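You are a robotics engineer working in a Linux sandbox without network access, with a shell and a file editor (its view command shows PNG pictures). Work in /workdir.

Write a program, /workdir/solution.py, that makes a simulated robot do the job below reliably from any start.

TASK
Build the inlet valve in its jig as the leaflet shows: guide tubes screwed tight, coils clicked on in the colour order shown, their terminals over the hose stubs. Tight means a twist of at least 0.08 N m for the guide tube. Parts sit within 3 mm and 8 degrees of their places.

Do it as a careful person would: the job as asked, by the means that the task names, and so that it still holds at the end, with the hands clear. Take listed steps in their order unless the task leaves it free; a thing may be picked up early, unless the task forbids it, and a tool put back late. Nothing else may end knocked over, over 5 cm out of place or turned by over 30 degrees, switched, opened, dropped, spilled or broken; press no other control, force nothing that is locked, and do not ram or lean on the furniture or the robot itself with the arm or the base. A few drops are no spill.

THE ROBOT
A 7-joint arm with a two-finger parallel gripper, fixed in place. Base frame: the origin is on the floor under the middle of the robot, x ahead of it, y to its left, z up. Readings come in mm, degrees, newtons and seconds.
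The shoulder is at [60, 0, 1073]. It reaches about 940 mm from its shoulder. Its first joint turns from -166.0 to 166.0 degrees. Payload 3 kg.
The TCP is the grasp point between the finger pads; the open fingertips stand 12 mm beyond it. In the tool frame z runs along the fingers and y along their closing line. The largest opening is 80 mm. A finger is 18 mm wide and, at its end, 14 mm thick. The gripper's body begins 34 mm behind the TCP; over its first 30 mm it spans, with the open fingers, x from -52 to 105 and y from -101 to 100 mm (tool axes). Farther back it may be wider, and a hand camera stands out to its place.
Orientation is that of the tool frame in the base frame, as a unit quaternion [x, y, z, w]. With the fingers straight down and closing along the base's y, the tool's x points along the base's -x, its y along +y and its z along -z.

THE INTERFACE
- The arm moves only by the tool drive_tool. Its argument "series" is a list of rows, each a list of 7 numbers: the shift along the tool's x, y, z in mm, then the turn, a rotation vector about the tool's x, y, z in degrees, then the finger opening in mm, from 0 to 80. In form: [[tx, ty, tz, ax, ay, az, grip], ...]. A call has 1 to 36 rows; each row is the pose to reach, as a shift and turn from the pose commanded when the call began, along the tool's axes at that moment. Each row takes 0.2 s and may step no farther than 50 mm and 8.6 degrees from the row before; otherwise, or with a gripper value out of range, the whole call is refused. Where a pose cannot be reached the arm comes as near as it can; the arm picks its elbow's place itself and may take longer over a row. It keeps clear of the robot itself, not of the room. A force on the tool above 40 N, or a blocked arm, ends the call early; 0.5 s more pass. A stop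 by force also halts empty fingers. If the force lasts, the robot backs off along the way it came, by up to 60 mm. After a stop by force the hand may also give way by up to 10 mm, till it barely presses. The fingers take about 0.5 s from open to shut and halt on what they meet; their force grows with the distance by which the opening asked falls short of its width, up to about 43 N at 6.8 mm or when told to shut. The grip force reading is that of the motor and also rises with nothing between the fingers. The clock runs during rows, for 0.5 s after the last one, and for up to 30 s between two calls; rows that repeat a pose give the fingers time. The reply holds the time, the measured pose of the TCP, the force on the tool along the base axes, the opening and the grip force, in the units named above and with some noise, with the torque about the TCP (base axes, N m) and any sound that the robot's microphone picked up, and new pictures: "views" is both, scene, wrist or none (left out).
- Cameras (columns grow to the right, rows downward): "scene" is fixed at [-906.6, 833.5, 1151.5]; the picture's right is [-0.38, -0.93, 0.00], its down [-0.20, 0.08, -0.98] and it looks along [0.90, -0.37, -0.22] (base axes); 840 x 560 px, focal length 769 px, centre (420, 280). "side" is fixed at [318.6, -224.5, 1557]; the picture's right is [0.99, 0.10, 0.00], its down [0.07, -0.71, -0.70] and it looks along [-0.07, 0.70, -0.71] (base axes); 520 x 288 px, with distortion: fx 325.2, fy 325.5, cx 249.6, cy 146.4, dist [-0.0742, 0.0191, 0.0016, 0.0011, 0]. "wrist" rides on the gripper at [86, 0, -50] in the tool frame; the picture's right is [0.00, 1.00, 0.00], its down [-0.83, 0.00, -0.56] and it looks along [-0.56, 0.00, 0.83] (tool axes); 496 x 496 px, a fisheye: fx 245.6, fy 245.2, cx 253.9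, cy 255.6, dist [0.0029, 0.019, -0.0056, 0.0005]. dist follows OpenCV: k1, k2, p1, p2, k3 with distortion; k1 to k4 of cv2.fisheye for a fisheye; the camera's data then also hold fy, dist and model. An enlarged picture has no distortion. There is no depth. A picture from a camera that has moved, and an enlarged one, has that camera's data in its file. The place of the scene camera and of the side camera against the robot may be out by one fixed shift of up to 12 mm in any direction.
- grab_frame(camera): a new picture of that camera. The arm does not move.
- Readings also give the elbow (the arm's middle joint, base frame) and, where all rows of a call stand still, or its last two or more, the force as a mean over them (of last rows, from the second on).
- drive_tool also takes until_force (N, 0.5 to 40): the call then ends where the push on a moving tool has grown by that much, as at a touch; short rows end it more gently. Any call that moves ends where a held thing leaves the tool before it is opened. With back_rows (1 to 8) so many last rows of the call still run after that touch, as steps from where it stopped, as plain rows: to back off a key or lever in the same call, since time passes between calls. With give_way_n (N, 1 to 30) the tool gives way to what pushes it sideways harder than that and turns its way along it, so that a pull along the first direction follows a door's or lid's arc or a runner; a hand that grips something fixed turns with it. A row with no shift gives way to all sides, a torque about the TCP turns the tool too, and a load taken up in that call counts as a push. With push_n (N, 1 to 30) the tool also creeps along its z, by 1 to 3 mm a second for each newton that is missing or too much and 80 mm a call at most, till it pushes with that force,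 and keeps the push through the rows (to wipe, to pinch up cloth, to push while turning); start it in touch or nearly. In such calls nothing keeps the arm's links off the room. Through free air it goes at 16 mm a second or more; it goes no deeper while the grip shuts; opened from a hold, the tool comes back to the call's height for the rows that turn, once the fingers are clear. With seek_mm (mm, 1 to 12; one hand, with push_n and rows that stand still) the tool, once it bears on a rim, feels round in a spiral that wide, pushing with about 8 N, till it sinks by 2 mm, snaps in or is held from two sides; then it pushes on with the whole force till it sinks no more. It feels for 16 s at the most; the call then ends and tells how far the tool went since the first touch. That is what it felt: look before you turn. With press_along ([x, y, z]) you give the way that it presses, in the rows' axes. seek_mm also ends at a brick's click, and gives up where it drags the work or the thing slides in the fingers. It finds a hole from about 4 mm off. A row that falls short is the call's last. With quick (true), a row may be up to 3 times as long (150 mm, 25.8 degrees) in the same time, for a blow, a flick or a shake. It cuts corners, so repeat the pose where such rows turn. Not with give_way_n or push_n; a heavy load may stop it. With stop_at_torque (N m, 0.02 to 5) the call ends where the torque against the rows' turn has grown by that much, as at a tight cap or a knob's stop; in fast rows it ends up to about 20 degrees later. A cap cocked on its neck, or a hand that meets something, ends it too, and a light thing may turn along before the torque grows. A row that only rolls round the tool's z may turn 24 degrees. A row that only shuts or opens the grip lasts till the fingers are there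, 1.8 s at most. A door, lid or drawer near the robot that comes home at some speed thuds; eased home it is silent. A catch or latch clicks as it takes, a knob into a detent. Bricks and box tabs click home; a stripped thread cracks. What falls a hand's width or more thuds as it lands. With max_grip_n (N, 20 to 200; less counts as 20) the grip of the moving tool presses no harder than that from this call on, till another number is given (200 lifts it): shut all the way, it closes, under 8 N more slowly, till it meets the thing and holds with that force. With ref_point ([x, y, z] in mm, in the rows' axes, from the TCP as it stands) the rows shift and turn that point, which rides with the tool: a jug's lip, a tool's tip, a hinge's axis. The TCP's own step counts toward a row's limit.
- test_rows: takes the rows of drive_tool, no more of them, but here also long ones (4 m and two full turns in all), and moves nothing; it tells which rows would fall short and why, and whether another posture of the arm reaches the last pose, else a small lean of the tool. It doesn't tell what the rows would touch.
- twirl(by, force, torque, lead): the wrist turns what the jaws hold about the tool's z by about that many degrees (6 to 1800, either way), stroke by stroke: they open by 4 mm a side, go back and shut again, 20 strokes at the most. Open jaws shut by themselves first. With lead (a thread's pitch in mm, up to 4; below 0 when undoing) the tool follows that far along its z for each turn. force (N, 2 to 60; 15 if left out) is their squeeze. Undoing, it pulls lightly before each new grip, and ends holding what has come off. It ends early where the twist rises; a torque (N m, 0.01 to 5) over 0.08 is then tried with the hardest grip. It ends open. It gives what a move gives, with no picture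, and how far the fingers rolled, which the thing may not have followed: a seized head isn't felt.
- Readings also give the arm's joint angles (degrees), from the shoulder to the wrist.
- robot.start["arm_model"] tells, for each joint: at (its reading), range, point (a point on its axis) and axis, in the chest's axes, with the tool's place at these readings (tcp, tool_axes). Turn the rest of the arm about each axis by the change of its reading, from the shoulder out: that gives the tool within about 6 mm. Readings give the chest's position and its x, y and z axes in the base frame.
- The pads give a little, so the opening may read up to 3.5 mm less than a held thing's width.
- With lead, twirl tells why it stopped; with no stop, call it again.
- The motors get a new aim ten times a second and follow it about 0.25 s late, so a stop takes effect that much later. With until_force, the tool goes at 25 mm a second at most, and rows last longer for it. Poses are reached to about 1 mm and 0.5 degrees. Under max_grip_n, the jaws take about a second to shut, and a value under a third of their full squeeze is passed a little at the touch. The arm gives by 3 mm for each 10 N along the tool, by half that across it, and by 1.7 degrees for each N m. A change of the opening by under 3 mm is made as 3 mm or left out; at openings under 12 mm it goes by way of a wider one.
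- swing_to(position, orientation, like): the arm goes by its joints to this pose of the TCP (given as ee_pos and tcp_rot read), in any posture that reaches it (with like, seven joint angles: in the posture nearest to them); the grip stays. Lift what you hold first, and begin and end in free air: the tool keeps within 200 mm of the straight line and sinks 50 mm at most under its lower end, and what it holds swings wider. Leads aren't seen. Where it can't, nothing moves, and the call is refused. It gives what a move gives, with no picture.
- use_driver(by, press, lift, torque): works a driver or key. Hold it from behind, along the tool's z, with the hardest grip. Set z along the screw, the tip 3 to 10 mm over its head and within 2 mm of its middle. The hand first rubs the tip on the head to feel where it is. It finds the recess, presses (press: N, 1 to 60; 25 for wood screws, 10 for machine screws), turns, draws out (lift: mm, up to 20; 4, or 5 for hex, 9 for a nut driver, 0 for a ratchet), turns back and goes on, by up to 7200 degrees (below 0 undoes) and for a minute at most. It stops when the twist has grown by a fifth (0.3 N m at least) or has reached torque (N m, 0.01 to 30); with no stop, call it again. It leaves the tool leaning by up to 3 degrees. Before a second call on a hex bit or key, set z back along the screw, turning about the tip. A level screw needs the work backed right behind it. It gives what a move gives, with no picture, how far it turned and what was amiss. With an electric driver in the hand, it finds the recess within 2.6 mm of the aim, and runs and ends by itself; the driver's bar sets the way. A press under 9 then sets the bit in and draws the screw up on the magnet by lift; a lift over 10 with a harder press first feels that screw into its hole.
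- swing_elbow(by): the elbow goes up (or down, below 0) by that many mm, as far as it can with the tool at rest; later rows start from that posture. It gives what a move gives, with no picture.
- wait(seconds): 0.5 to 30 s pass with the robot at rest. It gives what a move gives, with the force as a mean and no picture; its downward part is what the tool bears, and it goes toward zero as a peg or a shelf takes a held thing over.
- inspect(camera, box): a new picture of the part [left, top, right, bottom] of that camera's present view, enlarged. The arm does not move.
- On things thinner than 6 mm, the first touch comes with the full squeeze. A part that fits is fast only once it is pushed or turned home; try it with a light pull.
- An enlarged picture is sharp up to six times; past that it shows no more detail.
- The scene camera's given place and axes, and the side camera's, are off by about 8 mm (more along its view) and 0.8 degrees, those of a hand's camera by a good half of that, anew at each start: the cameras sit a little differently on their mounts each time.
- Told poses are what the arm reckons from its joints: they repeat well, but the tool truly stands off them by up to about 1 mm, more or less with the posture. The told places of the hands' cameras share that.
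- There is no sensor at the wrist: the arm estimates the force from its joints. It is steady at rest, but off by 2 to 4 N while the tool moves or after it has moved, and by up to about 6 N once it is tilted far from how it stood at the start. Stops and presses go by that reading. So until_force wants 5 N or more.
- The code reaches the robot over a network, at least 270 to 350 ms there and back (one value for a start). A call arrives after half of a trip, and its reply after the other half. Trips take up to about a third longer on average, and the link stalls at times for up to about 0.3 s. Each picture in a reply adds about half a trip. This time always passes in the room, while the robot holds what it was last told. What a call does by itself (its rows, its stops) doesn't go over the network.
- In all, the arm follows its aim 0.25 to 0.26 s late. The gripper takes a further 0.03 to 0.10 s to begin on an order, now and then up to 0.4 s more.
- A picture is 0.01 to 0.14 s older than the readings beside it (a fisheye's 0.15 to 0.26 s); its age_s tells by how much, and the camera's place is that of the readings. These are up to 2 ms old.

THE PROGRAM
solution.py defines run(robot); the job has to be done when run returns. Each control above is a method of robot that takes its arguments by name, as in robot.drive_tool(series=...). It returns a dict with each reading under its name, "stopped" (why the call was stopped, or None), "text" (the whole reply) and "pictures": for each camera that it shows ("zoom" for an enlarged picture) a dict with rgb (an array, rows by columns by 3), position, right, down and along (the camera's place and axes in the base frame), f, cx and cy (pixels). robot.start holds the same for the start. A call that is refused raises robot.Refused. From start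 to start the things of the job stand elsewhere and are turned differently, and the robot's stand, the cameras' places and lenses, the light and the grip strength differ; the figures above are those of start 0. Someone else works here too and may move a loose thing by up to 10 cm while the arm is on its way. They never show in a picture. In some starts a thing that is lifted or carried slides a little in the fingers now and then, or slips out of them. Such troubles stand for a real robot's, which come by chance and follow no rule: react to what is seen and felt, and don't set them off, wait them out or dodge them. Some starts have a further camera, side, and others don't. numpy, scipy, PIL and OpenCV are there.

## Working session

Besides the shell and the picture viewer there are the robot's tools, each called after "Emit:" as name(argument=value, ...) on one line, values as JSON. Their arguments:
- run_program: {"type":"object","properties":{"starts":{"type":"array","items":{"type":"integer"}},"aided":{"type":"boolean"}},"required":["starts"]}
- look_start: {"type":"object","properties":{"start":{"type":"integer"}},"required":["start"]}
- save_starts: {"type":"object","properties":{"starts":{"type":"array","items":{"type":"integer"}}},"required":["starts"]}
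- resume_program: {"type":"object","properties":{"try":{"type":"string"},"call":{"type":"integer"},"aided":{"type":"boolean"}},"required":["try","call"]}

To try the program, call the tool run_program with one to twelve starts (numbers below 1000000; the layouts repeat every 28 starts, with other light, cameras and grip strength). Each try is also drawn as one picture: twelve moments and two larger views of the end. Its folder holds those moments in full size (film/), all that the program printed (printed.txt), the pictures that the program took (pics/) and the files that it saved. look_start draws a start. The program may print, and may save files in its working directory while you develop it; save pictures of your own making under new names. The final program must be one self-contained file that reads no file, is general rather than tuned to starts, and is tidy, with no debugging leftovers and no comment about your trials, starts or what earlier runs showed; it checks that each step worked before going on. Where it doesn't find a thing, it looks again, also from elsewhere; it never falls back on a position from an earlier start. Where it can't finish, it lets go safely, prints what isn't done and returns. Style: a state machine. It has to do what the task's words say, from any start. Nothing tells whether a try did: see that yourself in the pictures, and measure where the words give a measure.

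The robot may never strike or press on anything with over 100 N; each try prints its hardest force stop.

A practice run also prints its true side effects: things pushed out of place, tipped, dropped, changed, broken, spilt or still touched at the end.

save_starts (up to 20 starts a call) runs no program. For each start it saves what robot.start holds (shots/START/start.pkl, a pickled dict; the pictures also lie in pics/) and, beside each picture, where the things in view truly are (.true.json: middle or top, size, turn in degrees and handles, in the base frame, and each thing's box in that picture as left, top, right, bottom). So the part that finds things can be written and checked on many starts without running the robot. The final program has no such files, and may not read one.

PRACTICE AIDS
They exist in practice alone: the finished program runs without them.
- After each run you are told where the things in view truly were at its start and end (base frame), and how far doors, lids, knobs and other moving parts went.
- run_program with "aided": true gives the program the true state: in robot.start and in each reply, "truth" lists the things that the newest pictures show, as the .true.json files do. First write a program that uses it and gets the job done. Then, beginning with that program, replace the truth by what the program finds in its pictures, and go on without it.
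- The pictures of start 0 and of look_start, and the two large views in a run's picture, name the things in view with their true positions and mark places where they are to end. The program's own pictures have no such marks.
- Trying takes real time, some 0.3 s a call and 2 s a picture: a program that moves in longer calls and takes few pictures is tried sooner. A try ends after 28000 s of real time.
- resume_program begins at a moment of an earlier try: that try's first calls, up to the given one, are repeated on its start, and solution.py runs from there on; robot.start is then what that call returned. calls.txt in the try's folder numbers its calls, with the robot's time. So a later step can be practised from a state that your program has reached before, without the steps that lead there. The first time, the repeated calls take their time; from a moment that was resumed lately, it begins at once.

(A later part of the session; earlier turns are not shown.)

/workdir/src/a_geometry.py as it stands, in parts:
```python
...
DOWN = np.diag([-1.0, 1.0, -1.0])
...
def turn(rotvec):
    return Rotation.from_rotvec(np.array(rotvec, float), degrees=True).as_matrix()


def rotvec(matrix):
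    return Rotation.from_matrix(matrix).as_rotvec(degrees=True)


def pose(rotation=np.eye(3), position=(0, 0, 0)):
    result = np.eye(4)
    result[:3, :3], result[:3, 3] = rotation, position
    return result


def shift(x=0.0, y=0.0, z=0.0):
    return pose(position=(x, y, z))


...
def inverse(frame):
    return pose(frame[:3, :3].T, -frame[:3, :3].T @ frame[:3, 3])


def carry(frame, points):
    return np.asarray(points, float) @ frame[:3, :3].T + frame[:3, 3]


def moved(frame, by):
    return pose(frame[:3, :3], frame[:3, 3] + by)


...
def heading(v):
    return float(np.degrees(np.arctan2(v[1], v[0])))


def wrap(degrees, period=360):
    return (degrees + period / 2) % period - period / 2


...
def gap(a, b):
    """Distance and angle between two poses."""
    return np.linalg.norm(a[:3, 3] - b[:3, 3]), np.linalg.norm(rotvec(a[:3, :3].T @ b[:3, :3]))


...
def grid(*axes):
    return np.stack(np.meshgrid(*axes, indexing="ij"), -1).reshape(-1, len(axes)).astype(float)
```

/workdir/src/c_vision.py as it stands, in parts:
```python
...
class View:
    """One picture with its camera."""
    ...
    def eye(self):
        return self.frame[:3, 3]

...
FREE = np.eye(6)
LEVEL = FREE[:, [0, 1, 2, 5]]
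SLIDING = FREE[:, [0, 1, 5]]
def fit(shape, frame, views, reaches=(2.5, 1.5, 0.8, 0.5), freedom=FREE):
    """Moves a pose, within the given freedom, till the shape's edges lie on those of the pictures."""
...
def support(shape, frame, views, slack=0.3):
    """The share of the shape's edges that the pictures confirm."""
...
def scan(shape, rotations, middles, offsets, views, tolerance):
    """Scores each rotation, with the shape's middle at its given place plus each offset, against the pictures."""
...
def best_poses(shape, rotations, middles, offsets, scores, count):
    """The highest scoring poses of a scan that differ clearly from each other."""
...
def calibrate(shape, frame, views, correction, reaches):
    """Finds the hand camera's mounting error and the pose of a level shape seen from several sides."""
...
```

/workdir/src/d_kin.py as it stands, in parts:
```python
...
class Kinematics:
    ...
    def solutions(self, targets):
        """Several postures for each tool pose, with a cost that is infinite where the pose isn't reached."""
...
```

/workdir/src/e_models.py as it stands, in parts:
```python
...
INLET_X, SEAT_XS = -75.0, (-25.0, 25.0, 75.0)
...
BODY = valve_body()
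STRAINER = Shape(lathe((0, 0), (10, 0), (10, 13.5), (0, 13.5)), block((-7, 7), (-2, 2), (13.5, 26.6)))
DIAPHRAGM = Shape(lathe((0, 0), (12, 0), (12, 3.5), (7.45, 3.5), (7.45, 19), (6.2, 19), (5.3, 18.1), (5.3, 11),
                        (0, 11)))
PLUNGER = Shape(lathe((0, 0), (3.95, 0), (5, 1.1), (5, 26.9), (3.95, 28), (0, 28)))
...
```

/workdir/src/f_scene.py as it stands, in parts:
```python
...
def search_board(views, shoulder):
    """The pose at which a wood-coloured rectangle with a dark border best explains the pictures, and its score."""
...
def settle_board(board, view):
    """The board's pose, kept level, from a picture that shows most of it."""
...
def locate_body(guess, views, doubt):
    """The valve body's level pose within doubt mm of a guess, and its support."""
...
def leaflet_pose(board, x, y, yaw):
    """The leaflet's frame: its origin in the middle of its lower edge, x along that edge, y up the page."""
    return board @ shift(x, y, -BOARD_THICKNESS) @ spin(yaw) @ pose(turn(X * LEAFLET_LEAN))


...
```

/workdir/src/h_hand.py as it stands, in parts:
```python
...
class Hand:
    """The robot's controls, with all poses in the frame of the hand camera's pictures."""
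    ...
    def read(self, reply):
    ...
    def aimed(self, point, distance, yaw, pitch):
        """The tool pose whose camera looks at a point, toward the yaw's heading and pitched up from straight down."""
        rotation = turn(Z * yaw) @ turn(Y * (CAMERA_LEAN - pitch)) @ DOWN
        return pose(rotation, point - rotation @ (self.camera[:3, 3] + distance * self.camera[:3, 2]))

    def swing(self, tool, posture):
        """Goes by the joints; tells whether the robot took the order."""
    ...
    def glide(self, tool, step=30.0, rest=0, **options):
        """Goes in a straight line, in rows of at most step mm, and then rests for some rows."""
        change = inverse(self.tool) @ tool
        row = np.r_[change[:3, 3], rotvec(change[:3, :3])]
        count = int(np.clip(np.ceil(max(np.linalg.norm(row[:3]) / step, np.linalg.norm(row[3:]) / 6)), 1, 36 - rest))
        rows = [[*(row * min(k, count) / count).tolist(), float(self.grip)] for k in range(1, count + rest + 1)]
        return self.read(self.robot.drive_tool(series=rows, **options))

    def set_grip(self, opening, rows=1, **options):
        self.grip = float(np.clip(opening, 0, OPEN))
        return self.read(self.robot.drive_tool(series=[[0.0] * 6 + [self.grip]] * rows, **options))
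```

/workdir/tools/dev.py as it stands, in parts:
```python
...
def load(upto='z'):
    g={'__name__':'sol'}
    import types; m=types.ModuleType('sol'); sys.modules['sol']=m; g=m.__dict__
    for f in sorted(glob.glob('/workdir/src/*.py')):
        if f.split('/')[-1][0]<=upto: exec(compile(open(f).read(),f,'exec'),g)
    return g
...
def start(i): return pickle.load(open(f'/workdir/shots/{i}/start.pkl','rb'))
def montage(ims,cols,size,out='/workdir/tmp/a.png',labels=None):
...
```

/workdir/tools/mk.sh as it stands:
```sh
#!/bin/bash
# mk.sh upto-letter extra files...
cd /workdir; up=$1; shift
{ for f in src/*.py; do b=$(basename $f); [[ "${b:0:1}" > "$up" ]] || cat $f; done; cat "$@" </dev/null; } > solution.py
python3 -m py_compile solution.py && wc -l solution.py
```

```bash
cd /workdir && sed -i 's/return board @ shift(x, y, -BOARD_THICKNESS) @ spin(yaw)/return board @ shift(x, y) @ spin(yaw)/' src/f_scene.py && cat > exp/common.py <<'E'

import pickle,time
np.set_printoptions(precision=2,suppress=True,linewidth=170)
LOG=[]
def rec(h,v,tag,**k):
    LOG.append(dict(tag=tag,T=h.tool,rgb=cv2.imencode('.png',v.rgb)[1],told=v.told,f=v.focal[0],c=v.centre,opening=h.opening,**k)); return v
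def go(h,T):
    qs,c=h.kinematics.solutions([T]); c=c[0]+np.abs(qs[0]-h.posture).max(1)/200
    ok=np.isfinite(c.min()) and h.swing(T,qs[0][c.argmin()])
    if not ok: print('NO WAY',T[:3,3])
    return ok
def setup(h):
    robot=h.robot; K=h.kinematics
    look=lambda P,r,tag: rec(h,h.look(P,r),tag)
    pics=[View(p) for p in robot.start['pictures'].values()]
    B,sc=search_board(pics,K.shoulder); out=heading(B[:3,1])
    go(h,h.aimed(B[:3,3],400,out,12)); v=look(B[:3,3],520,'board')
    B=settle_board(B,v); out=heading(B[:3,1])
    v=look(carry(B,BODY.middle),125,'cal'); B,s=locate_body(B,[v],12)
    views=[v]; fr=[B]
    for yaw,pitch,d in ((0,55,270),(0,34,220),(0,2,230),(75,30,230),(160,28,230)):
        if go(h,h.aimed(carry(B,BODY.middle),d,out+yaw,pitch)):
            v=look(carry(B,BODY.middle),115,'cal'); f,s=locate_body(B,[v],20 if yaw else 12); views.append(v); fr.append(f)
    A=np.concatenate([np.c_[np.eye(3),-v.told[:3,:3]] for v in views]); x=np.linalg.lstsq(A,np.concatenate([f[:3,3] for f in fr]),rcond=None)[0]
    h.correction=shift(*x[3:]); B=pose(fr[2][:3,:3],x[:3])
    for v in views: v.frame=v.told@h.correction
    B,h.correction=calibrate(BODY,B,views,h.correction,(3,2,1.2,.8,.5))
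    print('cal',x[3:],h.correction[:3,3],rotvec(h.correction[:3,:3]),'B',B[:3,3]-h.bias,heading(B[:3,0]),'bias',h.bias,np.array([support(BODY,B,[v]) for v in views]))
    return B
def show(h,tag):
    r=h.reply; print(f"{tag}: t={r['t']:.1f} pos={h.tool[:3,3]} F={h.force} T={r.get('torque')} open={h.opening} gf={r.get('grip_force')} stop={h.stopped} snd={r.get('sound')}")
E
cat > exp/e5.py <<'E'

def run(robot):
    h=Hand(robot); th=robot.start['truth']
    if isinstance(th,dict): print(th.keys()); th=[t for v in th.values() for t in (v['things'] if isinstance(v,dict) else v)]
    B=setup(h); out=heading(B[:3,1])
    seen={(t['name'],tuple(t['centre'])):t for t in th}
    def things(n): return sorted([t for t in seen.values() if n in t['name'] and t['tilt']==0],key=lambda t:np.linalg.norm(np.array(t['centre'])-B[:3,3]))
    def locate(shape,t,yaw):
        P=np.array(t['centre'],float); views=[]
        for y,pitch in ((yaw+50,20),(yaw,34.19)):
            go(h,h.aimed(P,200,y,pitch)); views.append(rec(h,h.look(P,45),'loc'))
        rots=np.array([turn(Z*(t['yaw']+d)) for d in (-8,0,8)]); mids=np.tile(P,(3,1)); offs=grid(*[np.arange(-4,4.1,1)]*3)
        sc=scan(shape,rots,mids,offs,views,0.8); F=best_poses(shape,rots,mids,offs,sc,1)[0]
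        F=fit(shape,F,views,(1.5,.8,.5),LEVEL); print('located',t['name'],F[:3,3],t['centre'],t['foot_top_z'],heading(F[:3,0]),t['yaw'],support(shape,F,views))
        return F
    def fine(T):
        for _ in range(3):
            d,a=gap(h.tool,T); print('  gap',round(d,2),round(a,2),(T[:3,3]-h.tool[:3,3]))
            if d<0.3: break
            h.glide(T,rest=1)
    def job(shape,t,zg,width,x,floor,keyed,push):
        yaw=out
        if keyed: yaw=out+wrap(t['yaw']-out,180)
        F=locate(shape,t,yaw)
        if keyed: yaw=out+wrap(heading(F[:3,0])-out,180)
        T=pose(turn(Z*yaw)@DOWN,F[:3,3]+Z*zg)
        h.set_grip(width+16); go(h,moved(T,Z*50)); h.glide(moved(T,Z*8)); h.glide(T,rest=1); fine(T); show(h,'at grasp')
        v=rec(h,h.look(F[:3,3]+Z*15,30),'pre'); F2=fit(shape,F,[v],(1.5,.8,.5),SLIDING); print('pre',F2[:3,3]-F[:3,3],support(shape,F2,[v]))
        h.set_grip(0,max_grip_n=20); show(h,'closed')
        v=rec(h,h.look(F[:3,3]+Z*15,30),'held'); F3=fit(shape,F2,[v],(1.5,.8,.5),SLIDING); G=inverse(h.tool)@F3; print('held',F3[:3,3]-F[:3,3],G[:3,3],support(shape,F3,[v]))
        h.glide(moved(h.tool,Z*80),rest=1); show(h,'lifted')
        v=rec(h,h.look(carry(h.tool@G,shape.middle),30),'lifted'); F4=fit(shape,h.tool@G,[v],(1.5,.8,.5),FREE); print('lifted',(inverse(h.tool)@F4)[:3,3],rotvec((inverse(h.tool@G)@F4)[:3,:3]),support(shape,F4,[v]))
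        yaw=out+90 if keyed else out
        S=carry(B,[x,0,floor]); R=turn(Z*yaw)@DOWN; T=pose(R,S-R@G[:3,3])
        go(h,moved(T,Z*70)); h.glide(moved(T,Z*22),rest=1); fine(moved(T,Z*22))
        v=rec(h,h.look(S+Z*20,45),'above'); v.blockers.append((shape,h.tool@G)); B2=fit(BODY,B,[v],(1.5,.8,.5),SLIDING); print('seat seen',carry(B2,[x,0,floor])-S,support(BODY,B2,[v]))
        robot.wait(seconds=0.5)
        for z in (12,6,3,1.5,0,-1,-2,-3,-4):
            h.glide(moved(T,Z*z),rest=2,until_force=push); show(h,f'z={z} is {h.tool[2,3]-T[2,3]:.2f}')
            if h.stopped or h.force[2]>push: break
        print(h.reply['text'])
        rec(h,h.look(S+Z*20,35),'in')
        h.set_grip(width+10); show(h,'open'); h.glide(moved(T,Z*60),rest=1); 
        v=rec(h,h.look(S+Z*20,35),'done'); v.blockers.append((BODY,B)); F5=fit(shape,pose(R@G[:3,:3],S),[v],(2,1.5,.8,.5),LEVEL); print('seated',carry(inverse(B),F5[:3,3]),support(shape,F5,[v]))
    job(STRAINER,things('strainer')[0],27.5,4,INLET_X,33,True,12)
    job(DIAPHRAGM,things('diaphragm')[0],23.5,15,SEAT_XS[0],23.7,False,12)
    job(PLUNGER,things('plunger')[0],23,10,SEAT_XS[0],34.7,False,8)
    pickle.dump(dict(log=LOG,B=B,correction=h.correction,bias=h.bias),open('log.pkl','wb'))
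E
tools/mk.sh h exp/common.py exp/e5.py
```

```text
932 solution.py
```

Emit:
run_program(starts=[28], aided=true)

```text
start 28: the program ran to its end; ended at 145 s after 115 calls; force stops 0; side effects: none; picture: runs/008_start28/film.png
truly, at the start (base frame, mm): diaphragm middle [391.0, 439.0, 764.0], turned 43.0 degrees; plunger middle [63.0, 595.0, 768.0], turned -82.0 degrees; diaphragm middle [178.0, 395.0, 764.0], turned -111.0 degrees; plunger middle [240.0, 552.0, 768.0], turned -30.0 degrees; diaphragm middle [183.0, 675.0, 764.0], turned 22.0 degrees; plunger middle [115.0, 457.0, 768.0], turned -166.0 degrees; inlet strainer middle [15.0, 715.0, 767.0], turned -97.0 degrees; guide tube middle [420.0, 194.0, 767.0], turned 8.0 degrees; red coil middle [320.0, 483.0, 769.0], turned 46.0 degrees; guide tube middle [189.0, 317.0, 759.0], turned -124.0 degrees; blue coil middle [267.0, 294.0, 769.0], turned 170.0 degrees; guide tube middle [361.0, 255.0, 767.0], turned -124.0 degrees; green coil middle [545.0, 209.0, 755.0], turned 59.0 degrees; inlet valve body middle [241.0, 453.0, 778.0], turned -45.0 degrees; inlet valve board middle [247.0, 460.0, 751.0], turned -45.0 degrees
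truly, at the end (base frame, mm): diaphragm middle [391.0, 439.0, 764.0], turned 43.0 degrees; plunger middle [63.0, 595.0, 768.0], turned -82.0 degrees; diaphragm middle [230.0, 478.0, 786.0], turned -112.0 degrees; plunger middle [230.0, 478.0, 802.0], turned -31.0 degrees; diaphragm middle [183.0, 675.0, 764.0], turned 22.0 degrees; plunger middle [115.0, 457.0, 768.0], turned -166.0 degrees; inlet strainer middle [195.0, 512.0, 801.0], turned -45.0 degrees; guide tube middle [420.0, 192.0, 767.0], turned -22.0 degrees; red coil middle [320.0, 483.0, 769.0], turned 46.0 degrees; guide tube middle [187.0, 317.0, 759.0], turned -156.0 degrees; blue coil middle [267.0, 294.0, 769.0], turned 170.0 degrees; guide tube middle [363.0, 253.0, 767.0], turned -92.0 degrees; green coil middle [545.0, 209.0, 755.0], turned 59.0 degrees; inlet valve body middle [242.0, 453.0, 778.0], turned -45.0 degrees; inlet valve board middle [247.0, 460.0, 751.0], turned -45.0 degrees; inlet valve leaflet middle [430.0, 688.0, 873.0], turned -36.0 degrees
truly, parts that move: first clear tape length turns from 0 (shut) to 140 (open) degrees: -0 at the start, -0 to -0 on the way, -0 at the end
6120071511
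located plunger [240.36 552.21 754.33] [240.0, 552.0, 768.0] [754.0, 782.0] -5.5775821941962835 -30.0 0.7192008423128268
  gap 0.97 0.37 [ 0.25 -0.89  0.31]
  gap 1.38 0.49 [-0.95  0.01 -0.99]
  gap 0.96 0.24 [0.75 0.31 0.51]
at grasp: t=118.9 pos=[240.71 552.2  776.92] F=[1.5 0.1 1.8] T=[-0.1, 0.1, -0.25] open=25.2 gf=0.0 stop=None snd=None
pre [0.46 0.24 0.  ] 0.16744322992972446
closed: t=121.1 pos=[240.48 552.7  777.42] F=[1.  0.5 3. ] T=[-0.26, 0.09, -0.23] open=9.5 gf=18.7 stop=None snd=None
held [-0.03 -0.05  0.  ] [-0.12 -0.31 22.82] 0.19954675572880584
lifted: t=123.2 pos=[241.06 551.78 857.2 ] F=[ 0.2  0.  -0.3] T=[-0.19, 0.1, -0.2] open=9.5 gf=18.7 stop=None snd=None
lifted [-0.42  0.28 23.76] [-0.12  0.66  0.84] 0.7636138687798533
  gap 0.91 0.18 [ 0.   -0.88  0.26]
  gap 0.24 0.35 [-0.2   0.12  0.06]
seat seen [ 0.06 -0.24  0.  ] 0.37520585487098884
z=12 is 11.93: t=131.0 pos=[229.33 478.19 823.47] F=[0.8 1.5 2.4] T=[-0.31, 0.12, -0.16] open=9.5 gf=18.9 stop=None snd=None
z=6 is 6.53: t=132.4 pos=[229.23 478.39 818.07] F=[0.2 0.4 2.3] T=[-0.14, 0.0, -0.2] open=9.5 gf=18.6 stop=None snd=None
z=3 is 2.83: t=133.8 pos=[230.53 478.49 814.37] F=[-0.2  0.6  1.6] T=[-0.16, 0.01, -0.15] open=9.5 gf=18.9 stop=None snd=None
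z=1.5 is 1.53: t=135.2 pos=[229.53 478.29 813.07] F=[0.3 0.8 1.5] T=[-0.22, 0.08, -0.19] open=9.5 gf=18.6 stop=None snd=None
z=0 is 0.13: t=136.6 pos=[229.73 478.49 811.67] F=[0.3 1.1 1.6] T=[-0.26, 0.1, -0.2] open=9.5 gf=19.3 stop=None snd=None
z=-1 is -0.37: t=138.0 pos=[229.73 478.49 811.17] F=[0.2 1.4 2.8] T=[-0.27, 0.08, -0.2] open=9.5 gf=18.2 stop=None snd=None
z=-2 is -0.67: t=139.4 pos=[229.63 478.69 810.87] F=[1.  0.6 6.1] T=[-0.29, 0.08, -0.17] open=9.5 gf=19.1 stop=None snd=None
z=-3 is -0.77: t=140.8 pos=[229.63 478.79 810.77] F=[-0.3  1.   9.9] T=[-0.2, 0.12, -0.12] open=9.5 gf=19.1 stop=None snd=None
t: 140.8
ee_pos: [230.0, 478.4, 810.1]
tcp_rot: [-0.382, 0.924, -0.002, 0.001]
ft_force: [-0.3, 1.0, 9.9]
mean force: [-0.45, 0.8, 9.94]
torque: [-0.2, 0.12, -0.12]
opening: 9.5
grip_force: 19.1
joint angles: [67.9, 21.4, 2.2, 135.2, -2.7, 23.6, 27.6]
elbow: [129.1, 179.0, 1336.9]
joints allow a turn about the tool's z of: [130.0, -280.0]
chest position: [-0.1, -0.1, 1073.0]
chest axes: [[1.0, 0.0, 0.0001], [0.0, 1.0, 0.0001], [-0.0001, -0.0001, 1.0]]
open: t=142.8 pos=[229.64 478.6  810.86] F=[0.8 1.3 0.6] T=[-0.23, 0.2, -0.11] open=20.5 gf=0.1 stop=None snd=None
seated [-25.52   0.85  33.22] 0.6512654048125617
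```

```bash
cd /workdir && cut -c1-200 runs/008_start28/printed.txt | head -120; cat > tools/logmont.py <<'E'
import sys; sys.path.insert(0,'tools')
from dev import *; import cv2
d=pickle.load(open(sys.argv[1],'rb')); tags=sys.argv[2].split(','); cols=int(sys.argv[3]); size=int(sys.argv[4]); gam=float(sys.argv[5]) if len(sys.argv)>5 else .8
L=[(i,e) for i,e in enumerate(d['log']) if e['tag'] in tags or tags==['all'] or str(i) in tags]
montage([(255*(cv2.imdecode(e['rgb'],1)/255.)**gam).astype(np.uint8) for i,e in L],cols,size,labels=[f"{i} {e['tag']}" for i,e in L])
E
python3 tools/logmont.py runs/008_start28/log.pkl loc,pre,held,lifted,above,in,done 8 240
```

```text
cal [ 5.24 -8.4   2.61] [ 4.97 -7.15  3.06] [0.23 0.09 0.27] B [248.07 460.08 753.33] -45.15725273773958 bias [-0.41  0.46  0.7 ] [0.69 0.62 0.58 0.66 0.63 0.61]
located inlet strainer [ 15.2  715.89 754.5 ] [15.0, 715.0, 767.0] [754.0, 781.0] -95.71368500428069 -97.0 0.7554915907923871
  gap 1.71 0.28 [-0.05  1.47  0.87]
  gap 0.8 0.2 [ 0.25 -0.43 -0.63]
  gap 0.57 0.28 [ 0.25 -0.43  0.27]
at grasp: t=34.8 pos=[ 16.15 715.52 781.73] F=[ 0.8 -0.1  2.5] T=[0.0, 0.13, -0.25] open=20.0 gf=0.1 stop=None snd=None
pre [0.41 0.13 0.  ] 0.6247506109743797
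closed: t=37.3 pos=[ 16.05 715.51 782.04] F=[1.2 0.2 2. ] T=[0.0, 0.14, -0.22] open=3.5 gf=21.0 stop=None snd=None
held [0.83 0.19 0.  ] [-0.59  0.   27.55] 0.8132590533298293
lifted: t=39.4 pos=[ 15.54 715.4  862.14] F=[0.8 2.  1. ] T=[-0.24, 0.05, -0.12] open=3.5 gf=20.7 stop=None snd=None
lifted [-0.48 -0.11 26.75] [0.85 2.84 1.64] 0.8650069849170373
  gap 0.43 0.17 [ 0.06 -0.33  0.27]
  gap 0.39 0.49 [ 0.16 -0.23  0.27]
  gap 0.38 0.16 [ 0.26  0.17 -0.23]
seat seen [ 0.16 -0.38  0.  ] 0.641796517828541
z=12 is 11.43: t=50.7 pos=[194.67 513.33 826.01] F=[2.5 0.4 1. ] T=[-0.1, 0.59, -0.14] open=3.5 gf=20.0 stop=None snd=None
z=6 is 6.23: t=52.1 pos=[195.67 513.53 820.81] F=[ 2.1 -0.8  1.5] T=[-0.02, 0.52, -0.1] open=3.5 gf=20.1 stop=None snd=None
z=3 is 3.33: t=53.5 pos=[195.37 513.33 817.91] F=[2.5 0.4 1.7] T=[-0.07, 0.45, -0.13] open=3.5 gf=20.8 stop=None snd=None
z=1.5 is 1.33: t=54.9 pos=[195.47 513.33 815.91] F=[2.5 0.3 2.2] T=[-0.16, 0.34, -0.17] open=3.5 gf=20.5 stop=None snd=None
z=0 is 1.23: t=56.3 pos=[195.57 513.43 815.81] F=[2.2 0.5 4.4] T=[-0.14, 0.22, -0.14] open=3.5 gf=20.7 stop=None snd=None
z=-1 is 1.23: t=57.7 pos=[195.17 513.43 815.81] F=[3.  1.4 8.6] T=[-0.13, 0.18, -0.19] open=3.5 gf=20.8 stop=None snd=None
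z=-2 is 1.13: t=59.0 pos=[194.97 513.53 815.71] F=[ 2.5 -0.7 15.1] T=[-0.04, 0.2, -0.17] open=3.5 gf=20.3 stop=None snd=None
t: 59.0
ee_pos: [195.3, 513.1, 815.0]
tcp_rot: [0.923, -0.386, 0.001, 0.0]
ft_force: [2.5, -0.7, 15.1]
mean force: [2.39, -0.73, 15.07]
torque: [-0.04, 0.2, -0.17]
opening: 3.5
grip_force: 20.3
joint angles: [76.6, 23.2, -1.2, 130.8, 0.7, 26.0, -59.9]
elbow: [108.1, 195.2, 1331.0]
joints allow a turn about the tool's z of: [210.0, -190.0]
chest position: [-0.1, -0.2, 1073.0]
chest axes: [[1.0, 0.0, 0.0001], [0.0, 1.0, 0.0002], [-0.0001, -0.0002, 1.0]]
open: t=61.2 pos=[194.98 513.23 815.71] F=[ 1.9 -0.6  1.5] T=[0.02, 0.16, -0.17] open=13.5 gf=0.1 stop=None snd=None
seated [-75.92  -0.04  31.54] 0.8457336717066103
located diaphragm [178.17 395.22 754.26] [178.0, 395.0, 764.0] [754.0, 773.0] -108.01326768861298 -111.0 0.7431062690438072
  gap 0.73 0.37 [-0.04 -0.02 -0.73]
  gap 0.41 0.45 [-0.14 -0.12  0.37]
  gap 0.4 0.41 [ 0.16 -0.02  0.37]
at grasp: t=76.5 pos=[178.11 395.44 778.39] F=[-0.3 -0.4  1.5] T=[-0.17, -0.01, 0.0] open=31.5 gf=0.0 stop=None snd=None
pre [-0.49 -0.51  0.  ] 0.5785848329839591
closed: t=79.2 pos=[178.11 395.31 778.3 ] F=[-0.3 -0.1  1.6] T=[-0.18, -0.01, 0.0] open=14.2 gf=19.7 stop=None snd=None
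held [-0.35 -0.35  0.  ] [ 0.23  0.13 24.35] 0.5759912151765422
lifted: t=81.2 pos=[177.41 394.49 858.21] F=[ 0.5  0.8 -0.8] T=[-0.1, 0.09, -0.03] open=14.2 gf=19.7 stop=None snd=None
lifted [-2.94 -0.1  26.29] [ 0.1  -0.2   1.11] 0.651261269094918
  gap 0.97 0.25 [-0.21  0.22 -0.92]
  gap 0.52 0.56 [-0.11  0.42  0.28]
  gap 0.85 0.22 [ 0.19 -0.78  0.28]
seat seen [ 0.15 -0.19 -0.  ] 0.42000417791891176
z=12 is 12.92: t=91.5 pos=[230.49 478.21 815.  ] F=[0.9 0.2 0.3] T=[-0.09, 0.13, -0.14] open=14.2 gf=19.6 stop=None snd=None
z=6 is 5.92: t=93.0 pos=[230.39 478.41 808.  ] F=[1.9 0.7 1.4] T=[-0.2, 0.36, -0.08] open=14.2 gf=19.3 stop=None snd=None
z=3 is 2.52: t=94.4 pos=[230.29 478.31 804.6 ] F=[1.7 0.3 1.5] T=[-0.18, 0.27, -0.11] open=14.2 gf=19.5 stop=None snd=None
z=1.5 is 1.52: t=95.8 pos=[230.39 478.21 803.6 ] F=[1.4 0.8 1.8] T=[-0.15, 0.19, -0.11] open=14.2 gf=19.5 stop=None snd=None
z=0 is 0.02: t=97.1 pos=[230.19 478.21 802.1 ] F=[1.6 1.2 1.6] T=[-0.22, 0.17, -0.11] open=14.2 gf=19.7 stop=None snd=None
z=-1 is -0.48: t=98.5 pos=[230.09 478.31 801.6 ] F=[1.5 1.4 3.6] T=[-0.23, 0.15, -0.14] open=14.2 gf=19.7 stop=None snd=None
z=-2 is -0.48: t=99.9 pos=[230.09 478.31 801.6 ] F=[0.7 0.1 7.1] T=[-0.19, 0.16, -0.12] open=14.2 gf=19.1 stop=None snd=None
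z=-3 is -0.48: t=101.3 pos=[230.19 478.41 801.6 ] F=[-2.5 -2.1 12.1] T=[-0.23, 0.08, -0.16] open=14.2 gf=19.6 stop=None snd=None
t: 101.3
ee_pos: [230.5, 478.0, 800.9]
tcp_rot: [-0.383, 0.924, 0.001, 0.0]
ft_force: [-2.5, -2.1, 12.1]
mean force: [-2.38, -2.04, 12.13]
torque: [-0.23, 0.08, -0.16]
opening: 14.2
grip_force: 19.6
joint angles: [68.8, 22.8, 1.3, 135.0, -1.2, 22.2, 26.1]
elbow: [130.0, 186.1, 1332.0]
joints allow a turn about the tool's z of: [130.0, -280.0]
chest position: [-0.1, -0.2, 1073.0]
chest axes: [[1.0, 0.0, 0.0002], [0.0, 1.0, 0.0002], [-0.0002, -0.0002, 1.0]]
open: t=103.4 pos=[230.19 478.31 801.6 ] F=[1.  1.3 1.4] T=[-0.21, 0.1, -0.16] open=25.2 gf=0.1 stop=None snd=None
seated [-25.32  -0.76  25.03] 0.70816120071511
located plunger [240.36 552.21 754.33] [240.0, 552.0, 768.0] [754.0, 782.0] -5.5775821941962835 -30.0 0.7192008423128268
  gap 0.97 0.37 [ 0.25 -0.89  0.31]
  gap 1.38 0.49 [-0.95  0.01 -0.99]
  gap 0.96 0.24 [0.75 0.31 0.51]
at grasp: t=118.9 pos=[240.71 552.2  776.92] F=[1.5 0.1 1.8] T=[-0.1, 0.1, -0.25] open=25.2 gf=0.0 stop=None snd=None
pre [0.46 0.24 0.  ] 0.16744322992972446
closed: t=121.1 pos=[240.48 552.7  777.42] F=[1.  0.5 3. ] T=[-0.26, 0.09, -0.23] open=9.5 gf=18.7 stop=None snd=None
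held [-0.03 -0.05  0.  ] [-0.12 -0.31 22.82] 0.19954675572880584
lifted: t=123.2 pos=[241.06 551.78 857.2 ] F=[ 0.2  0.  -0.3] T=[-0.19, 0.1, -0.2] open=9.5 gf=18.7 stop=None snd=None
lifted [-0.42  0.28 23.76] [-0.12  0.66  0.84] 0.7636138687798533
  gap 0.91 0.18 [ 0.   -0.88  0.26]
  gap 0.24 0.35 [-0.2   0.12  0.06]
seat seen [ 0.06 -0.24  0.  ] 0.37520585487098884
z=12 is 11.93: t=131.0 pos=[229.33 478.19 823.47] F=[0.8 1.5 2.4] T=[-0.31, 0.12, -0.16] open=9.5 gf=18.9 stop=None snd=None
z=6 is 6.53: t=132.4 pos=[229.23 478.39 818.07] F=[0.2 0.4 2.3] T=[-0.14, 0.0, -0.2] open=9.5 gf=18.6 stop=None snd=None
z=3 is 2.83: t=133.8 pos=[230.53 478.49 814.37] F=[-0.2  0.6  1.6] T=[-0.16, 0.01, -0.15] open=9.5 gf=18.9 stop=None snd=None
z=1.5 is 1.53: t=135.2 pos=[229.53 478.29 813.07] F=[0.3 0.8 1.5] T=[-0.22, 0.08, -0.19] open=9.5 gf=18.6 stop=None snd=None
z=0 is 0.13: t=136.6 pos=[229.73 478.49 811.67] F=[0.3 1.1 1.6] T=[-0.26, 0.1, -0.2] open=9.5 gf=19.3 stop=None snd=None
z=-1 is -0.37: t=138.0 pos=[229.73 478.49 811.17] F=[0.2 1.4 2.8] T=[-0.27, 0.08, -0.2] open=9.5 gf=18.2 stop=None snd=None
z=-2 is -0.67: t=139.4 pos=[229.63 478.69 810.87] F=[1.  0.6 6.1] T=[-0.29, 0.08, -0.17] open=9.5 gf=19.1 stop=None snd=None
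z=-3 is -0.77: t=140.8 pos=[229.63 478.79 810.77] F=[-0.3  1.   9.9] T=[-0.2, 0.12, -0.12] open=9.5 gf=19.1 stop=None snd=None
t: 140.8
ee_pos: [230.0, 478.4, 810.1]
tcp_rot: [-0.382, 0.924, -0.002, 0.001]
ft_force: [-0.3, 1.0, 9.9]
mean force: [-0.45, 0.8, 9.94]
torque: [-0.2, 0.12, -0.12]
opening: 9.5
grip_force: 19.1
joint angles: [67.9, 21.4, 2.2, 135.2, -2.7, 23.6, 27.6]
elbow: [129.1, 179.0, 1336.9]
joints allow a turn about the tool's z of: [130.0, -280.0]
chest position: [-0.1, -0.1, 1073.0]
chest axes: [[1.0, 0.0, 0.0001], [0.0, 1.0, 0.0001], [-0.0001, -0.0001, 1.0]]
open: t=142.8 pos=[229.64 478.6  810.86] F=[0.8 1.3 0.6] T=[-0.23, 0.2, -0.11] open=20.5 gf=0.1 stop=None snd=None
seated [-25.52   0.85  33.22] 0.6512654048125617
```

View /workdir/tmp/a.png

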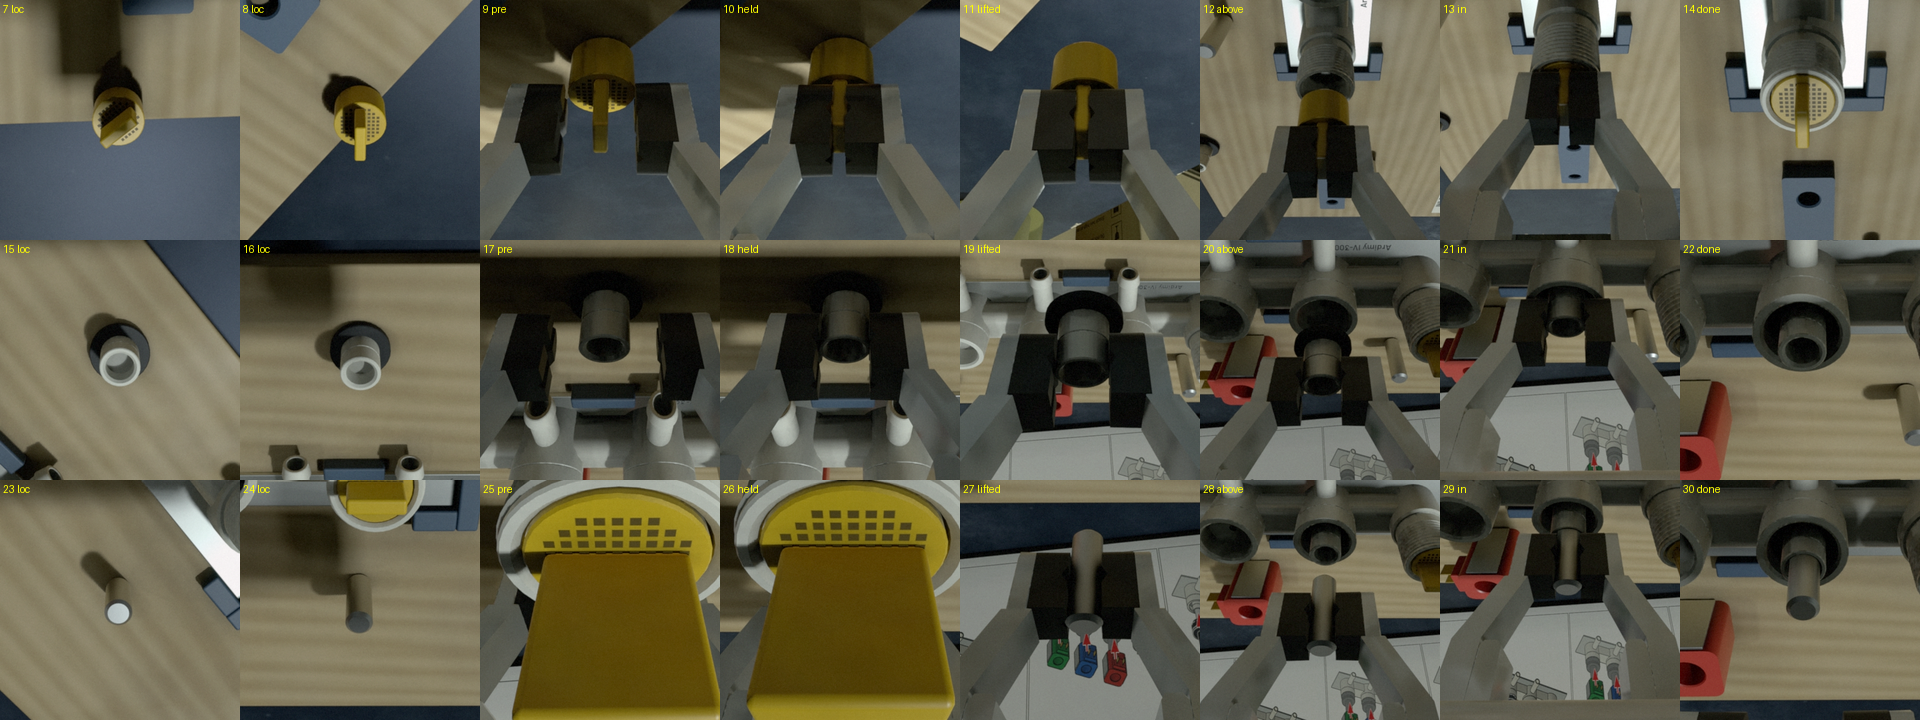

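```bash
cd /workdir && cat > exp/e6.py <<'E'

def run(robot):
    h=Hand(robot)
    T=pose(turn(Z*45)@DOWN,[247,460,880]); go(h,T)
    cmd=T.copy()
    def err():
        return np.r_[(inverse(cmd)@pose(h.tool[:3,:3],h.reading))[:3,3],rotvec(cmd[:3,:3].T@h.tool[:3,:3])]
    print('after swing',err())
    for _ in range(3): h.read(robot.wait(seconds=0.5)); print('  wait',err())
    def mv(d,n=1,rest=0):
        nonlocal cmd
        d=np.array(d,float); rows=[[*(d*min(k,n)/n),80] for k in range(1,n+rest+1)]
        h.read(robot.drive_tool(series=[list(map(float,r)) for r in rows])); cmd=cmd@pose(turn(d[3:]),d[:3]); e=err()
        h.read(robot.wait(seconds=1)); print(d,n,rest,e,'|',err(),h.posture)
    z=[0]*6
    mv(z);mv(z);mv(z,1,4)
    for d in (.3,.3,.3,.3,-.3,-.3,-.3,-.3,1,1,-1,-1,5,-5): mv([d,0,0,0,0,0])
    for d in (.5,.5,.5,-.5,-.5,-.5,5,-5): mv([0,d,0,0,0,0])
    for d in (.5,.5,.5,-.5,-.5,-.5,5,-5,30,-30): mv([0,0,d,0,0,0])
    for d in (30,30,-30,-30): mv([0,0,d,0,0,0],10)
    for d in (30,30,-30,-30): mv([0,0,d,0,0,0],3,3)
E
tools/mk.sh h exp/common.py exp/e6.py
```

```text
905 solution.py
```

Emit:
run_program(starts=[28], aided=true)

```text
start 28: the program ran to its end; ended at 138 s after 90 calls; force stops 0; side effects: none; picture: runs/009_start28/film.png
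truly, at the start (base frame, mm): diaphragm middle [391.0, 439.0, 764.0], turned 43.0 degrees; plunger middle [63.0, 595.0, 768.0], turned -82.0 degrees; diaphragm middle [178.0, 395.0, 764.0], turned -111.0 degrees; plunger middle [240.0, 552.0, 768.0], turned -30.0 degrees; diaphragm middle [183.0, 675.0, 764.0], turned 22.0 degrees; plunger middle [115.0, 457.0, 768.0], turned -166.0 degrees; inlet strainer middle [15.0, 715.0, 767.0], turned -97.0 degrees; guide tube middle [420.0, 194.0, 767.0], turned 8.0 degrees; red coil middle [320.0, 483.0, 769.0], turned 46.0 degrees; guide tube middle [189.0, 317.0, 759.0], turned -124.0 degrees; blue coil middle [267.0, 294.0, 769.0], turned 170.0 degrees; guide tube middle [361.0, 255.0, 767.0], turned -124.0 degrees; green coil middle [545.0, 209.0, 755.0], turned 59.0 degrees; inlet valve body middle [241.0, 453.0, 778.0], turned -45.0 degrees; inlet valve board middle [247.0, 460.0, 751.0], turned -45.0 degrees
truly, at the end (base frame, mm): diaphragm middle [391.0, 439.0, 764.0], turned 43.0 degrees; plunger middle [63.0, 595.0, 768.0], turned -82.0 degrees; diaphragm middle [178.0, 395.0, 764.0], turned -111.0 degrees; plunger middle [240.0, 552.0, 768.0], turned -30.0 degrees; diaphragm middle [183.0, 675.0, 764.0], turned 22.0 degrees; plunger middle [115.0, 457.0, 768.0], turned -166.0 degrees; inlet strainer middle [15.0, 715.0, 767.0], turned -97.0 degrees; guide tube middle [420.0, 194.0, 767.0], turned 8.0 degrees; red coil middle [320.0, 483.0, 769.0], turned 46.0 degrees; guide tube middle [189.0, 317.0, 759.0], turned -124.0 degrees; blue coil middle [267.0, 294.0, 769.0], turned 170.0 degrees; guide tube middle [361.0, 255.0, 767.0], turned -124.0 degrees; green coil middle [545.0, 209.0, 755.0], turned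 59.0 degrees; inlet valve body middle [241.0, 453.0, 778.0], turned -45.0 degrees; inlet valve board middle [247.0, 460.0, 751.0], turned -45.0 degrees; inlet valve leaflet middle [430.0, 688.0, 873.0], turned -36.0 degrees
.2  -1.5  31.8  24. ]
[0.  0.  0.5 0.  0.  0. ] 1 0 [ 0.71  0.    0.3   0.11  0.04 -0.03] | [ 0.64  0.07  0.2   0.11  0.04 -0.03] [ 63.6  10.2   4.2 138.2  -1.6  31.7  24. ]
[ 0.   0.  -0.5  0.   0.   0. ] 1 0 [ 0.35  0.21 -0.3   0.11  0.04 -0.03] | [ 0.42  0.14 -0.2   0.11  0.04 -0.03] [ 63.6  10.1   4.2 138.2  -1.6  31.8  24. ]
[ 0.   0.  -0.5  0.   0.   0. ] 1 0 [ 0.49  0.21  0.3   0.11  0.04 -0.03] | [ 0.49  0.21  0.3   0.11  0.04 -0.03] [ 63.6  10.1   4.2 138.2  -1.6  31.8  24. ]
[ 0.   0.  -0.5  0.   0.   0. ] 1 0 [ 0.57 -0.14 -0.3   0.11  0.04 -0.03] | [ 0.64 -0.21 -0.2   0.11  0.04 -0.03] [ 63.6  10.    4.2 138.2  -1.5  31.9  24. ]
[0. 0. 5. 0. 0. 0.] 1 0 [ 0.57 -0.14  0.3   0.11  0.04 -0.03] | [ 0.49 -0.07  0.    0.11  0.04 -0.03] [ 63.6  10.7   4.2 138.3  -1.7  31.2  24.1]
[ 0.  0. -5.  0.  0.  0.] 1 0 [ 0.49 -0.07  0.    0.11  0.04 -0.03] | [ 0.35 -0.07  0.1   0.11  0.04 -0.03] [ 63.5  10.    4.3 138.2  -1.6  31.9  24. ]
[ 0.  0. 30.  0.  0.  0.] 1 0 [ 0.42 -0.14 -0.1   0.11  0.04 -0.03] | [ 0.14 -0.   -0.1   0.11  0.04 -0.03] [ 66.5  14.2   1.3 138.1  -0.9  27.7  23.5]
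[  0.   0. -30.   0.   0.   0.] 1 0 [ 0.14  0.28  0.2   0.11  0.04 -0.03] | [ 0.07  0.35  0.    0.11  0.04 -0.03] [ 66.2  10.    1.7 138.1  -0.7  31.9  23.4]
[ 0.  0. 30.  0.  0.  0.] 10 0 [ 0.07 -0.07 -0.1   0.11  0.04 -0.03] | [ 0.07 -0.07 -0.3   0.11  0.04 -0.03] [ 66.   14.2   1.8 138.1  -1.1  27.8  23.7]
[ 0.  0. 30.  0.  0.  0.] 10 0 [-0.49  0.07  0.2   0.11  0.04 -0.03] | [-0.35  0.07  0.1   0.11  0.04 -0.03] [ 66.   18.8   1.7 137.6  -1.6  23.7  24. ]
[  0.   0. -30.   0.   0.   0.] 10 0 [ 0.   -0.28  0.5   0.11  0.04 -0.03] | [-0.07 -0.21  0.5   0.11  0.04 -0.03] [ 65.6  14.3   2.1 138.1  -1.3  27.7  23.8]
[  0.   0. -30.   0.   0.   0.] 10 0 [ 0.21 -0.21 -0.3   0.11  0.04 -0.03] | [ 0.21 -0.21 -0.1   0.11  0.04 -0.03] [ 65.2  10.    2.6 138.2  -1.   31.9  23.6]
[ 0.  0. 30.  0.  0.  0.] 3 3 [ 0.28 -0.14 -0.1   0.11  0.04 -0.03] | [ 0.28 -0.14 -0.1   0.11  0.04 -0.03] [ 65.1  14.2   2.6 138.2  -1.5  27.7  24. ]
[ 0.  0. 30.  0.  0.  0.] 3 3 [ 0.07 -0.21  0.4   0.11  0.04 -0.03] | [ 0.07 -0.21  0.3   0.11  0.04 -0.03] [ 65.2  18.7   2.5 137.7  -2.2  23.7  24.5]
[  0.   0. -30.   0.   0.   0.] 3 3 [ 0.49  0.21 -0.1   0.11  0.04 -0.03] | [ 0.49  0.21 -0.1   0.11  0.04 -0.03] [ 64.8  14.2   3.  138.2  -1.8  27.7  24.2]
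[  0.   0. -30.   0.   0.   0.] 3 3 [ 0.35  0.35  0.1   0.11  0.04 -0.03] | [ 0.35  0.35  0.1   0.11  0.04 -0.03] [ 64.4  10.    3.4 138.2  -1.3  31.9  23.9]
```

```bash
cd /workdir && cut -c1-200 runs/009_start28/printed.txt | head -40
```

```text
after swing [ 0.21  0.35 -0.3   0.11  0.04 -0.03]
  wait [ 0.28  0.14 -0.3   0.11  0.04 -0.03]
  wait [ 0.28  0.14 -0.2   0.11  0.04 -0.03]
  wait [ 0.28  0.14 -0.2   0.11  0.04 -0.03]
[0. 0. 0. 0. 0. 0.] 1 0 [ 0.28  0.14 -0.2   0.11  0.04 -0.03] | [ 0.28  0.14 -0.2   0.11  0.04 -0.03] [ 63.8  10.    3.9 138.1  -1.4  32.   23.9]
[0. 0. 0. 0. 0. 0.] 1 0 [ 0.28  0.14 -0.2   0.11  0.04 -0.03] | [ 0.28  0.14 -0.2   0.11  0.04 -0.03] [ 63.8  10.    3.9 138.1  -1.4  32.   23.9]
[0. 0. 0. 0. 0. 0.] 1 4 [ 0.28  0.14 -0.2   0.11  0.04 -0.03] | [ 0.28  0.14 -0.2   0.11  0.04 -0.03] [ 63.8  10.    3.9 138.1  -1.4  32.   23.9]
[0.3 0.  0.  0.  0.  0. ] 1 0 [-0.02  0.14 -0.2   0.11  0.04 -0.03] | [-0.02  0.14 -0.2   0.11  0.04 -0.03] [ 63.8  10.    3.9 138.1  -1.4  32.   23.9]
[0.3 0.  0.  0.  0.  0. ] 1 0 [-0.32  0.14 -0.2   0.11  0.04 -0.03] | [-0.32  0.14 -0.2   0.11  0.04 -0.03] [ 63.8  10.    3.9 138.1  -1.4  32.   23.9]
[0.3 0.  0.  0.  0.  0. ] 1 0 [ 0.02  0.78 -0.3   0.11  0.04 -0.03] | [ 0.02  0.78 -0.2   0.11  0.04 -0.03] [ 63.9  10.    4.  138.2  -1.5  31.9  24. ]
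[0.3 0.  0.  0.  0.  0. ] 1 0 [ 0.   -0.07 -0.1   0.11  0.04 -0.03] | [ 0.   -0.07 -0.1   0.11  0.04 -0.03] [ 63.9   9.8   4.  138.4  -1.4  31.9  24. ]
[-0.3  0.   0.   0.   0.   0. ] 1 0 [ 0.37  0.    0.    0.11  0.04 -0.03] | [ 0.3  -0.07 -0.1   0.11  0.04 -0.03] [ 63.9   9.8   4.  138.4  -1.4  31.9  24. ]
[-0.3  0.   0.   0.   0.   0. ] 1 0 [ 0.18  0.35 -0.2   0.11  0.04 -0.03] | [ 0.11  0.42 -0.3   0.11  0.04 -0.03] [ 63.9  10.    4.  138.2  -1.5  31.9  24. ]
[-0.3  0.   0.   0.   0.   0. ] 1 0 [-0.51 -0.07 -0.2   0.11  0.04 -0.03] | [-0.44  0.   -0.3   0.11  0.04 -0.03] [ 63.8  10.    4.  138.1  -1.5  32.   23.9]
[-0.3  0.   0.   0.   0.   0. ] 1 0 [-0.14  0.   -0.3   0.11  0.04 -0.03] | [-0.14  0.   -0.3   0.11  0.04 -0.03] [ 63.8  10.    4.  138.1  -1.5  32.   23.9]
[1. 0. 0. 0. 0. 0.] 1 0 [ 0.27 -0.14 -0.4   0.11  0.04 -0.03] | [ 0.34 -0.21 -0.3   0.11  0.04 -0.03] [ 63.8   9.8   4.  138.4  -1.4  31.9  24. ]
[1. 0. 0. 0. 0. 0.] 1 0 [ 0.12  0.42 -0.1   0.11  0.04 -0.03] | [ 0.19  0.35 -0.1   0.11  0.04 -0.03] [ 63.9   9.8   4.  138.5  -1.5  31.8  24.1]
[-1.  0.  0.  0.  0.  0.] 1 0 [ 0.41 -0.28 -0.4   0.11  0.04 -0.03] | [ 0.41 -0.14 -0.4   0.11  0.04 -0.03] [ 63.8   9.8   4.  138.4  -1.5  31.9  24. ]
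[-1.  0.  0.  0.  0.  0.] 1 0 [ 0.07 -0.07  0.    0.11  0.04 -0.03] | [ 0.    0.   -0.1   0.11  0.04 -0.03] [ 63.8  10.    4.  138.1  -1.5  32.   23.9]
[5. 0. 0. 0. 0. 0.] 1 0 [ 0.3  -0.21  0.    0.11  0.04 -0.03] | [ 0.16 -0.21 -0.1   0.11  0.04 -0.03] [ 63.9   9.4   4.1 139.1  -1.4  31.6  24.1]
[-5.  0.  0.  0.  0.  0.] 1 0 [-0.28  0.14 -0.3   0.11  0.04 -0.03] | [-0.14  0.14 -0.5   0.11  0.04 -0.03] [ 63.7  10.    4.1 138.1  -1.5  32.   23.9]
[0.  0.5 0.  0.  0.  0. ] 1 0 [-0.14 -0.36 -0.4   0.11  0.04 -0.03] | [-0.14 -0.36 -0.4   0.11  0.04 -0.03] [ 63.7  10.    4.1 138.1  -1.5  32.   23.9]
[0.  0.5 0.  0.  0.  0. ] 1 0 [ 0.57 -0.43 -0.5   0.11  0.04 -0.03] | [ 0.64 -0.51 -0.5   0.11  0.04 -0.03] [ 63.8  10.    4.1 138.2  -1.5  32.   24. ]
[0.  0.5 0.  0.  0.  0. ] 1 0 [-0.07 -0.16 -0.4   0.11  0.04 -0.03] | [-0.07 -0.16 -0.5   0.11  0.04 -0.03] [ 63.8  10.1   4.1 138.   -1.5  32.   24.1]
[ 0.  -0.5  0.   0.   0.   0. ] 1 0 [-0.07  0.34 -0.5   0.11  0.04 -0.03] | [-0.07  0.34 -0.5   0.11  0.04 -0.03] [ 63.8  10.1   4.1 138.   -1.5  32.   24.1]
[ 0.  -0.5  0.   0.   0.   0. ] 1 0 [ 0.35  0.14 -0.6   0.11  0.04 -0.03] | [ 0.35  0.14 -0.5   0.11  0.04 -0.03] [ 63.7  10.    4.1 138.2  -1.5  32.   24. ]
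[ 0.  -0.5  0.   0.   0.   0. ] 1 0 [-0.35 -0.21 -0.6   0.11  0.04 -0.03] | [-0.35 -0.21 -0.6   0.11  0.04 -0.03] [ 63.7  10.    4.1 138.1  -1.5  32.   23.9]
[0. 5. 0. 0. 0. 0.] 1 0 [-0.14  0.09  0.    0.11  0.04 -0.03] | [-0.14  0.09 -0.2   0.11  0.04 -0.03] [ 64.   10.3   4.3 137.7  -1.6  32.1  24.6]
[ 0. -5.  0.  0.  0.  0.] 1 0 [ 0.42  0.   -0.4   0.11  0.04 -0.03] | [ 0.42  0.   -0.3   0.11  0.04 -0.03] [ 63.6  10.    4.2 138.2  -1.5  31.9  24. ]
[0.  0.  0.5 0.  0.  0. ] 1 0 [ 0.57  0.    0.6   0.11  0.04 -0.03] | [ 0.57  0.    0.5   0.11  0.04 -0.03] [ 63.6  10.1   4.2 138.2  -1.5  31.8  24. ]
[0.  0.  0.5 0.  0.  0. ] 1 0 [ 0.49  0.07  0.    0.11  0.04 -0.03] | [ 0.57  0.    0.    0.11  0.04 -0.03] [ 63.6  10.1   4.2 138.2  -1.5  31.8  24. ]
[0.  0.  0.5 0.  0.  0. ] 1 0 [ 0.71  0.    0.3   0.11  0.04 -0.03] | [ 0.64  0.07  0.2   0.11  0.04 -0.03] [ 63.6  10.2   4.2 138.2  -1.6  31.7  24. ]
[ 0.   0.  -0.5  0.   0.   0. ] 1 0 [ 0.35  0.21 -0.3   0.11  0.04 -0.03] | [ 0.42  0.14 -0.2   0.11  0.04 -0.03] [ 63.6  10.1   4.2 138.2  -1.6  31.8  24. ]
[ 0.   0.  -0.5  0.   0.   0. ] 1 0 [ 0.49  0.21  0.3   0.11  0.04 -0.03] | [ 0.49  0.21  0.3   0.11  0.04 -0.03] [ 63.6  10.1   4.2 138.2  -1.6  31.8  24. ]
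[ 0.   0.  -0.5  0.   0.   0. ] 1 0 [ 0.57 -0.14 -0.3   0.11  0.04 -0.03] | [ 0.64 -0.21 -0.2   0.11  0.04 -0.03] [ 63.6  10.    4.2 138.2  -1.5  31.9  24. ]
[0. 0. 5. 0. 0. 0.] 1 0 [ 0.57 -0.14  0.3   0.11  0.04 -0.03] | [ 0.49 -0.07  0.    0.11  0.04 -0.03] [ 63.6  10.7   4.2 138.3  -1.7  31.2  24.1]
[ 0.  0. -5.  0.  0.  0.] 1 0 [ 0.49 -0.07  0.    0.11  0.04 -0.03] | [ 0.35 -0.07  0.1   0.11  0.04 -0.03] [ 63.5  10.    4.3 138.2  -1.6  31.9  24. ]
[ 0.  0. 30.  0.  0.  0.] 1 0 [ 0.42 -0.14 -0.1   0.11  0.04 -0.03] | [ 0.14 -0.   -0.1   0.11  0.04 -0.03] [ 66.5  14.2   1.3 138.1  -0.9  27.7  23.5]
[  0.   0. -30.   0.   0.   0.] 1 0 [ 0.14  0.28  0.2   0.11  0.04 -0.03] | [ 0.07  0.35  0.    0.11  0.04 -0.03] [ 66.2  10.    1.7 138.1  -0.7  31.9  23.4]
[ 0.  0. 30.  0.  0.  0.] 10 0 [ 0.07 -0.07 -0.1   0.11  0.04 -0.03] | [ 0.07 -0.07 -0.3   0.11  0.04 -0.03] [ 66.   14.2   1.8 138.1  -1.1  27.8  23.7]
```

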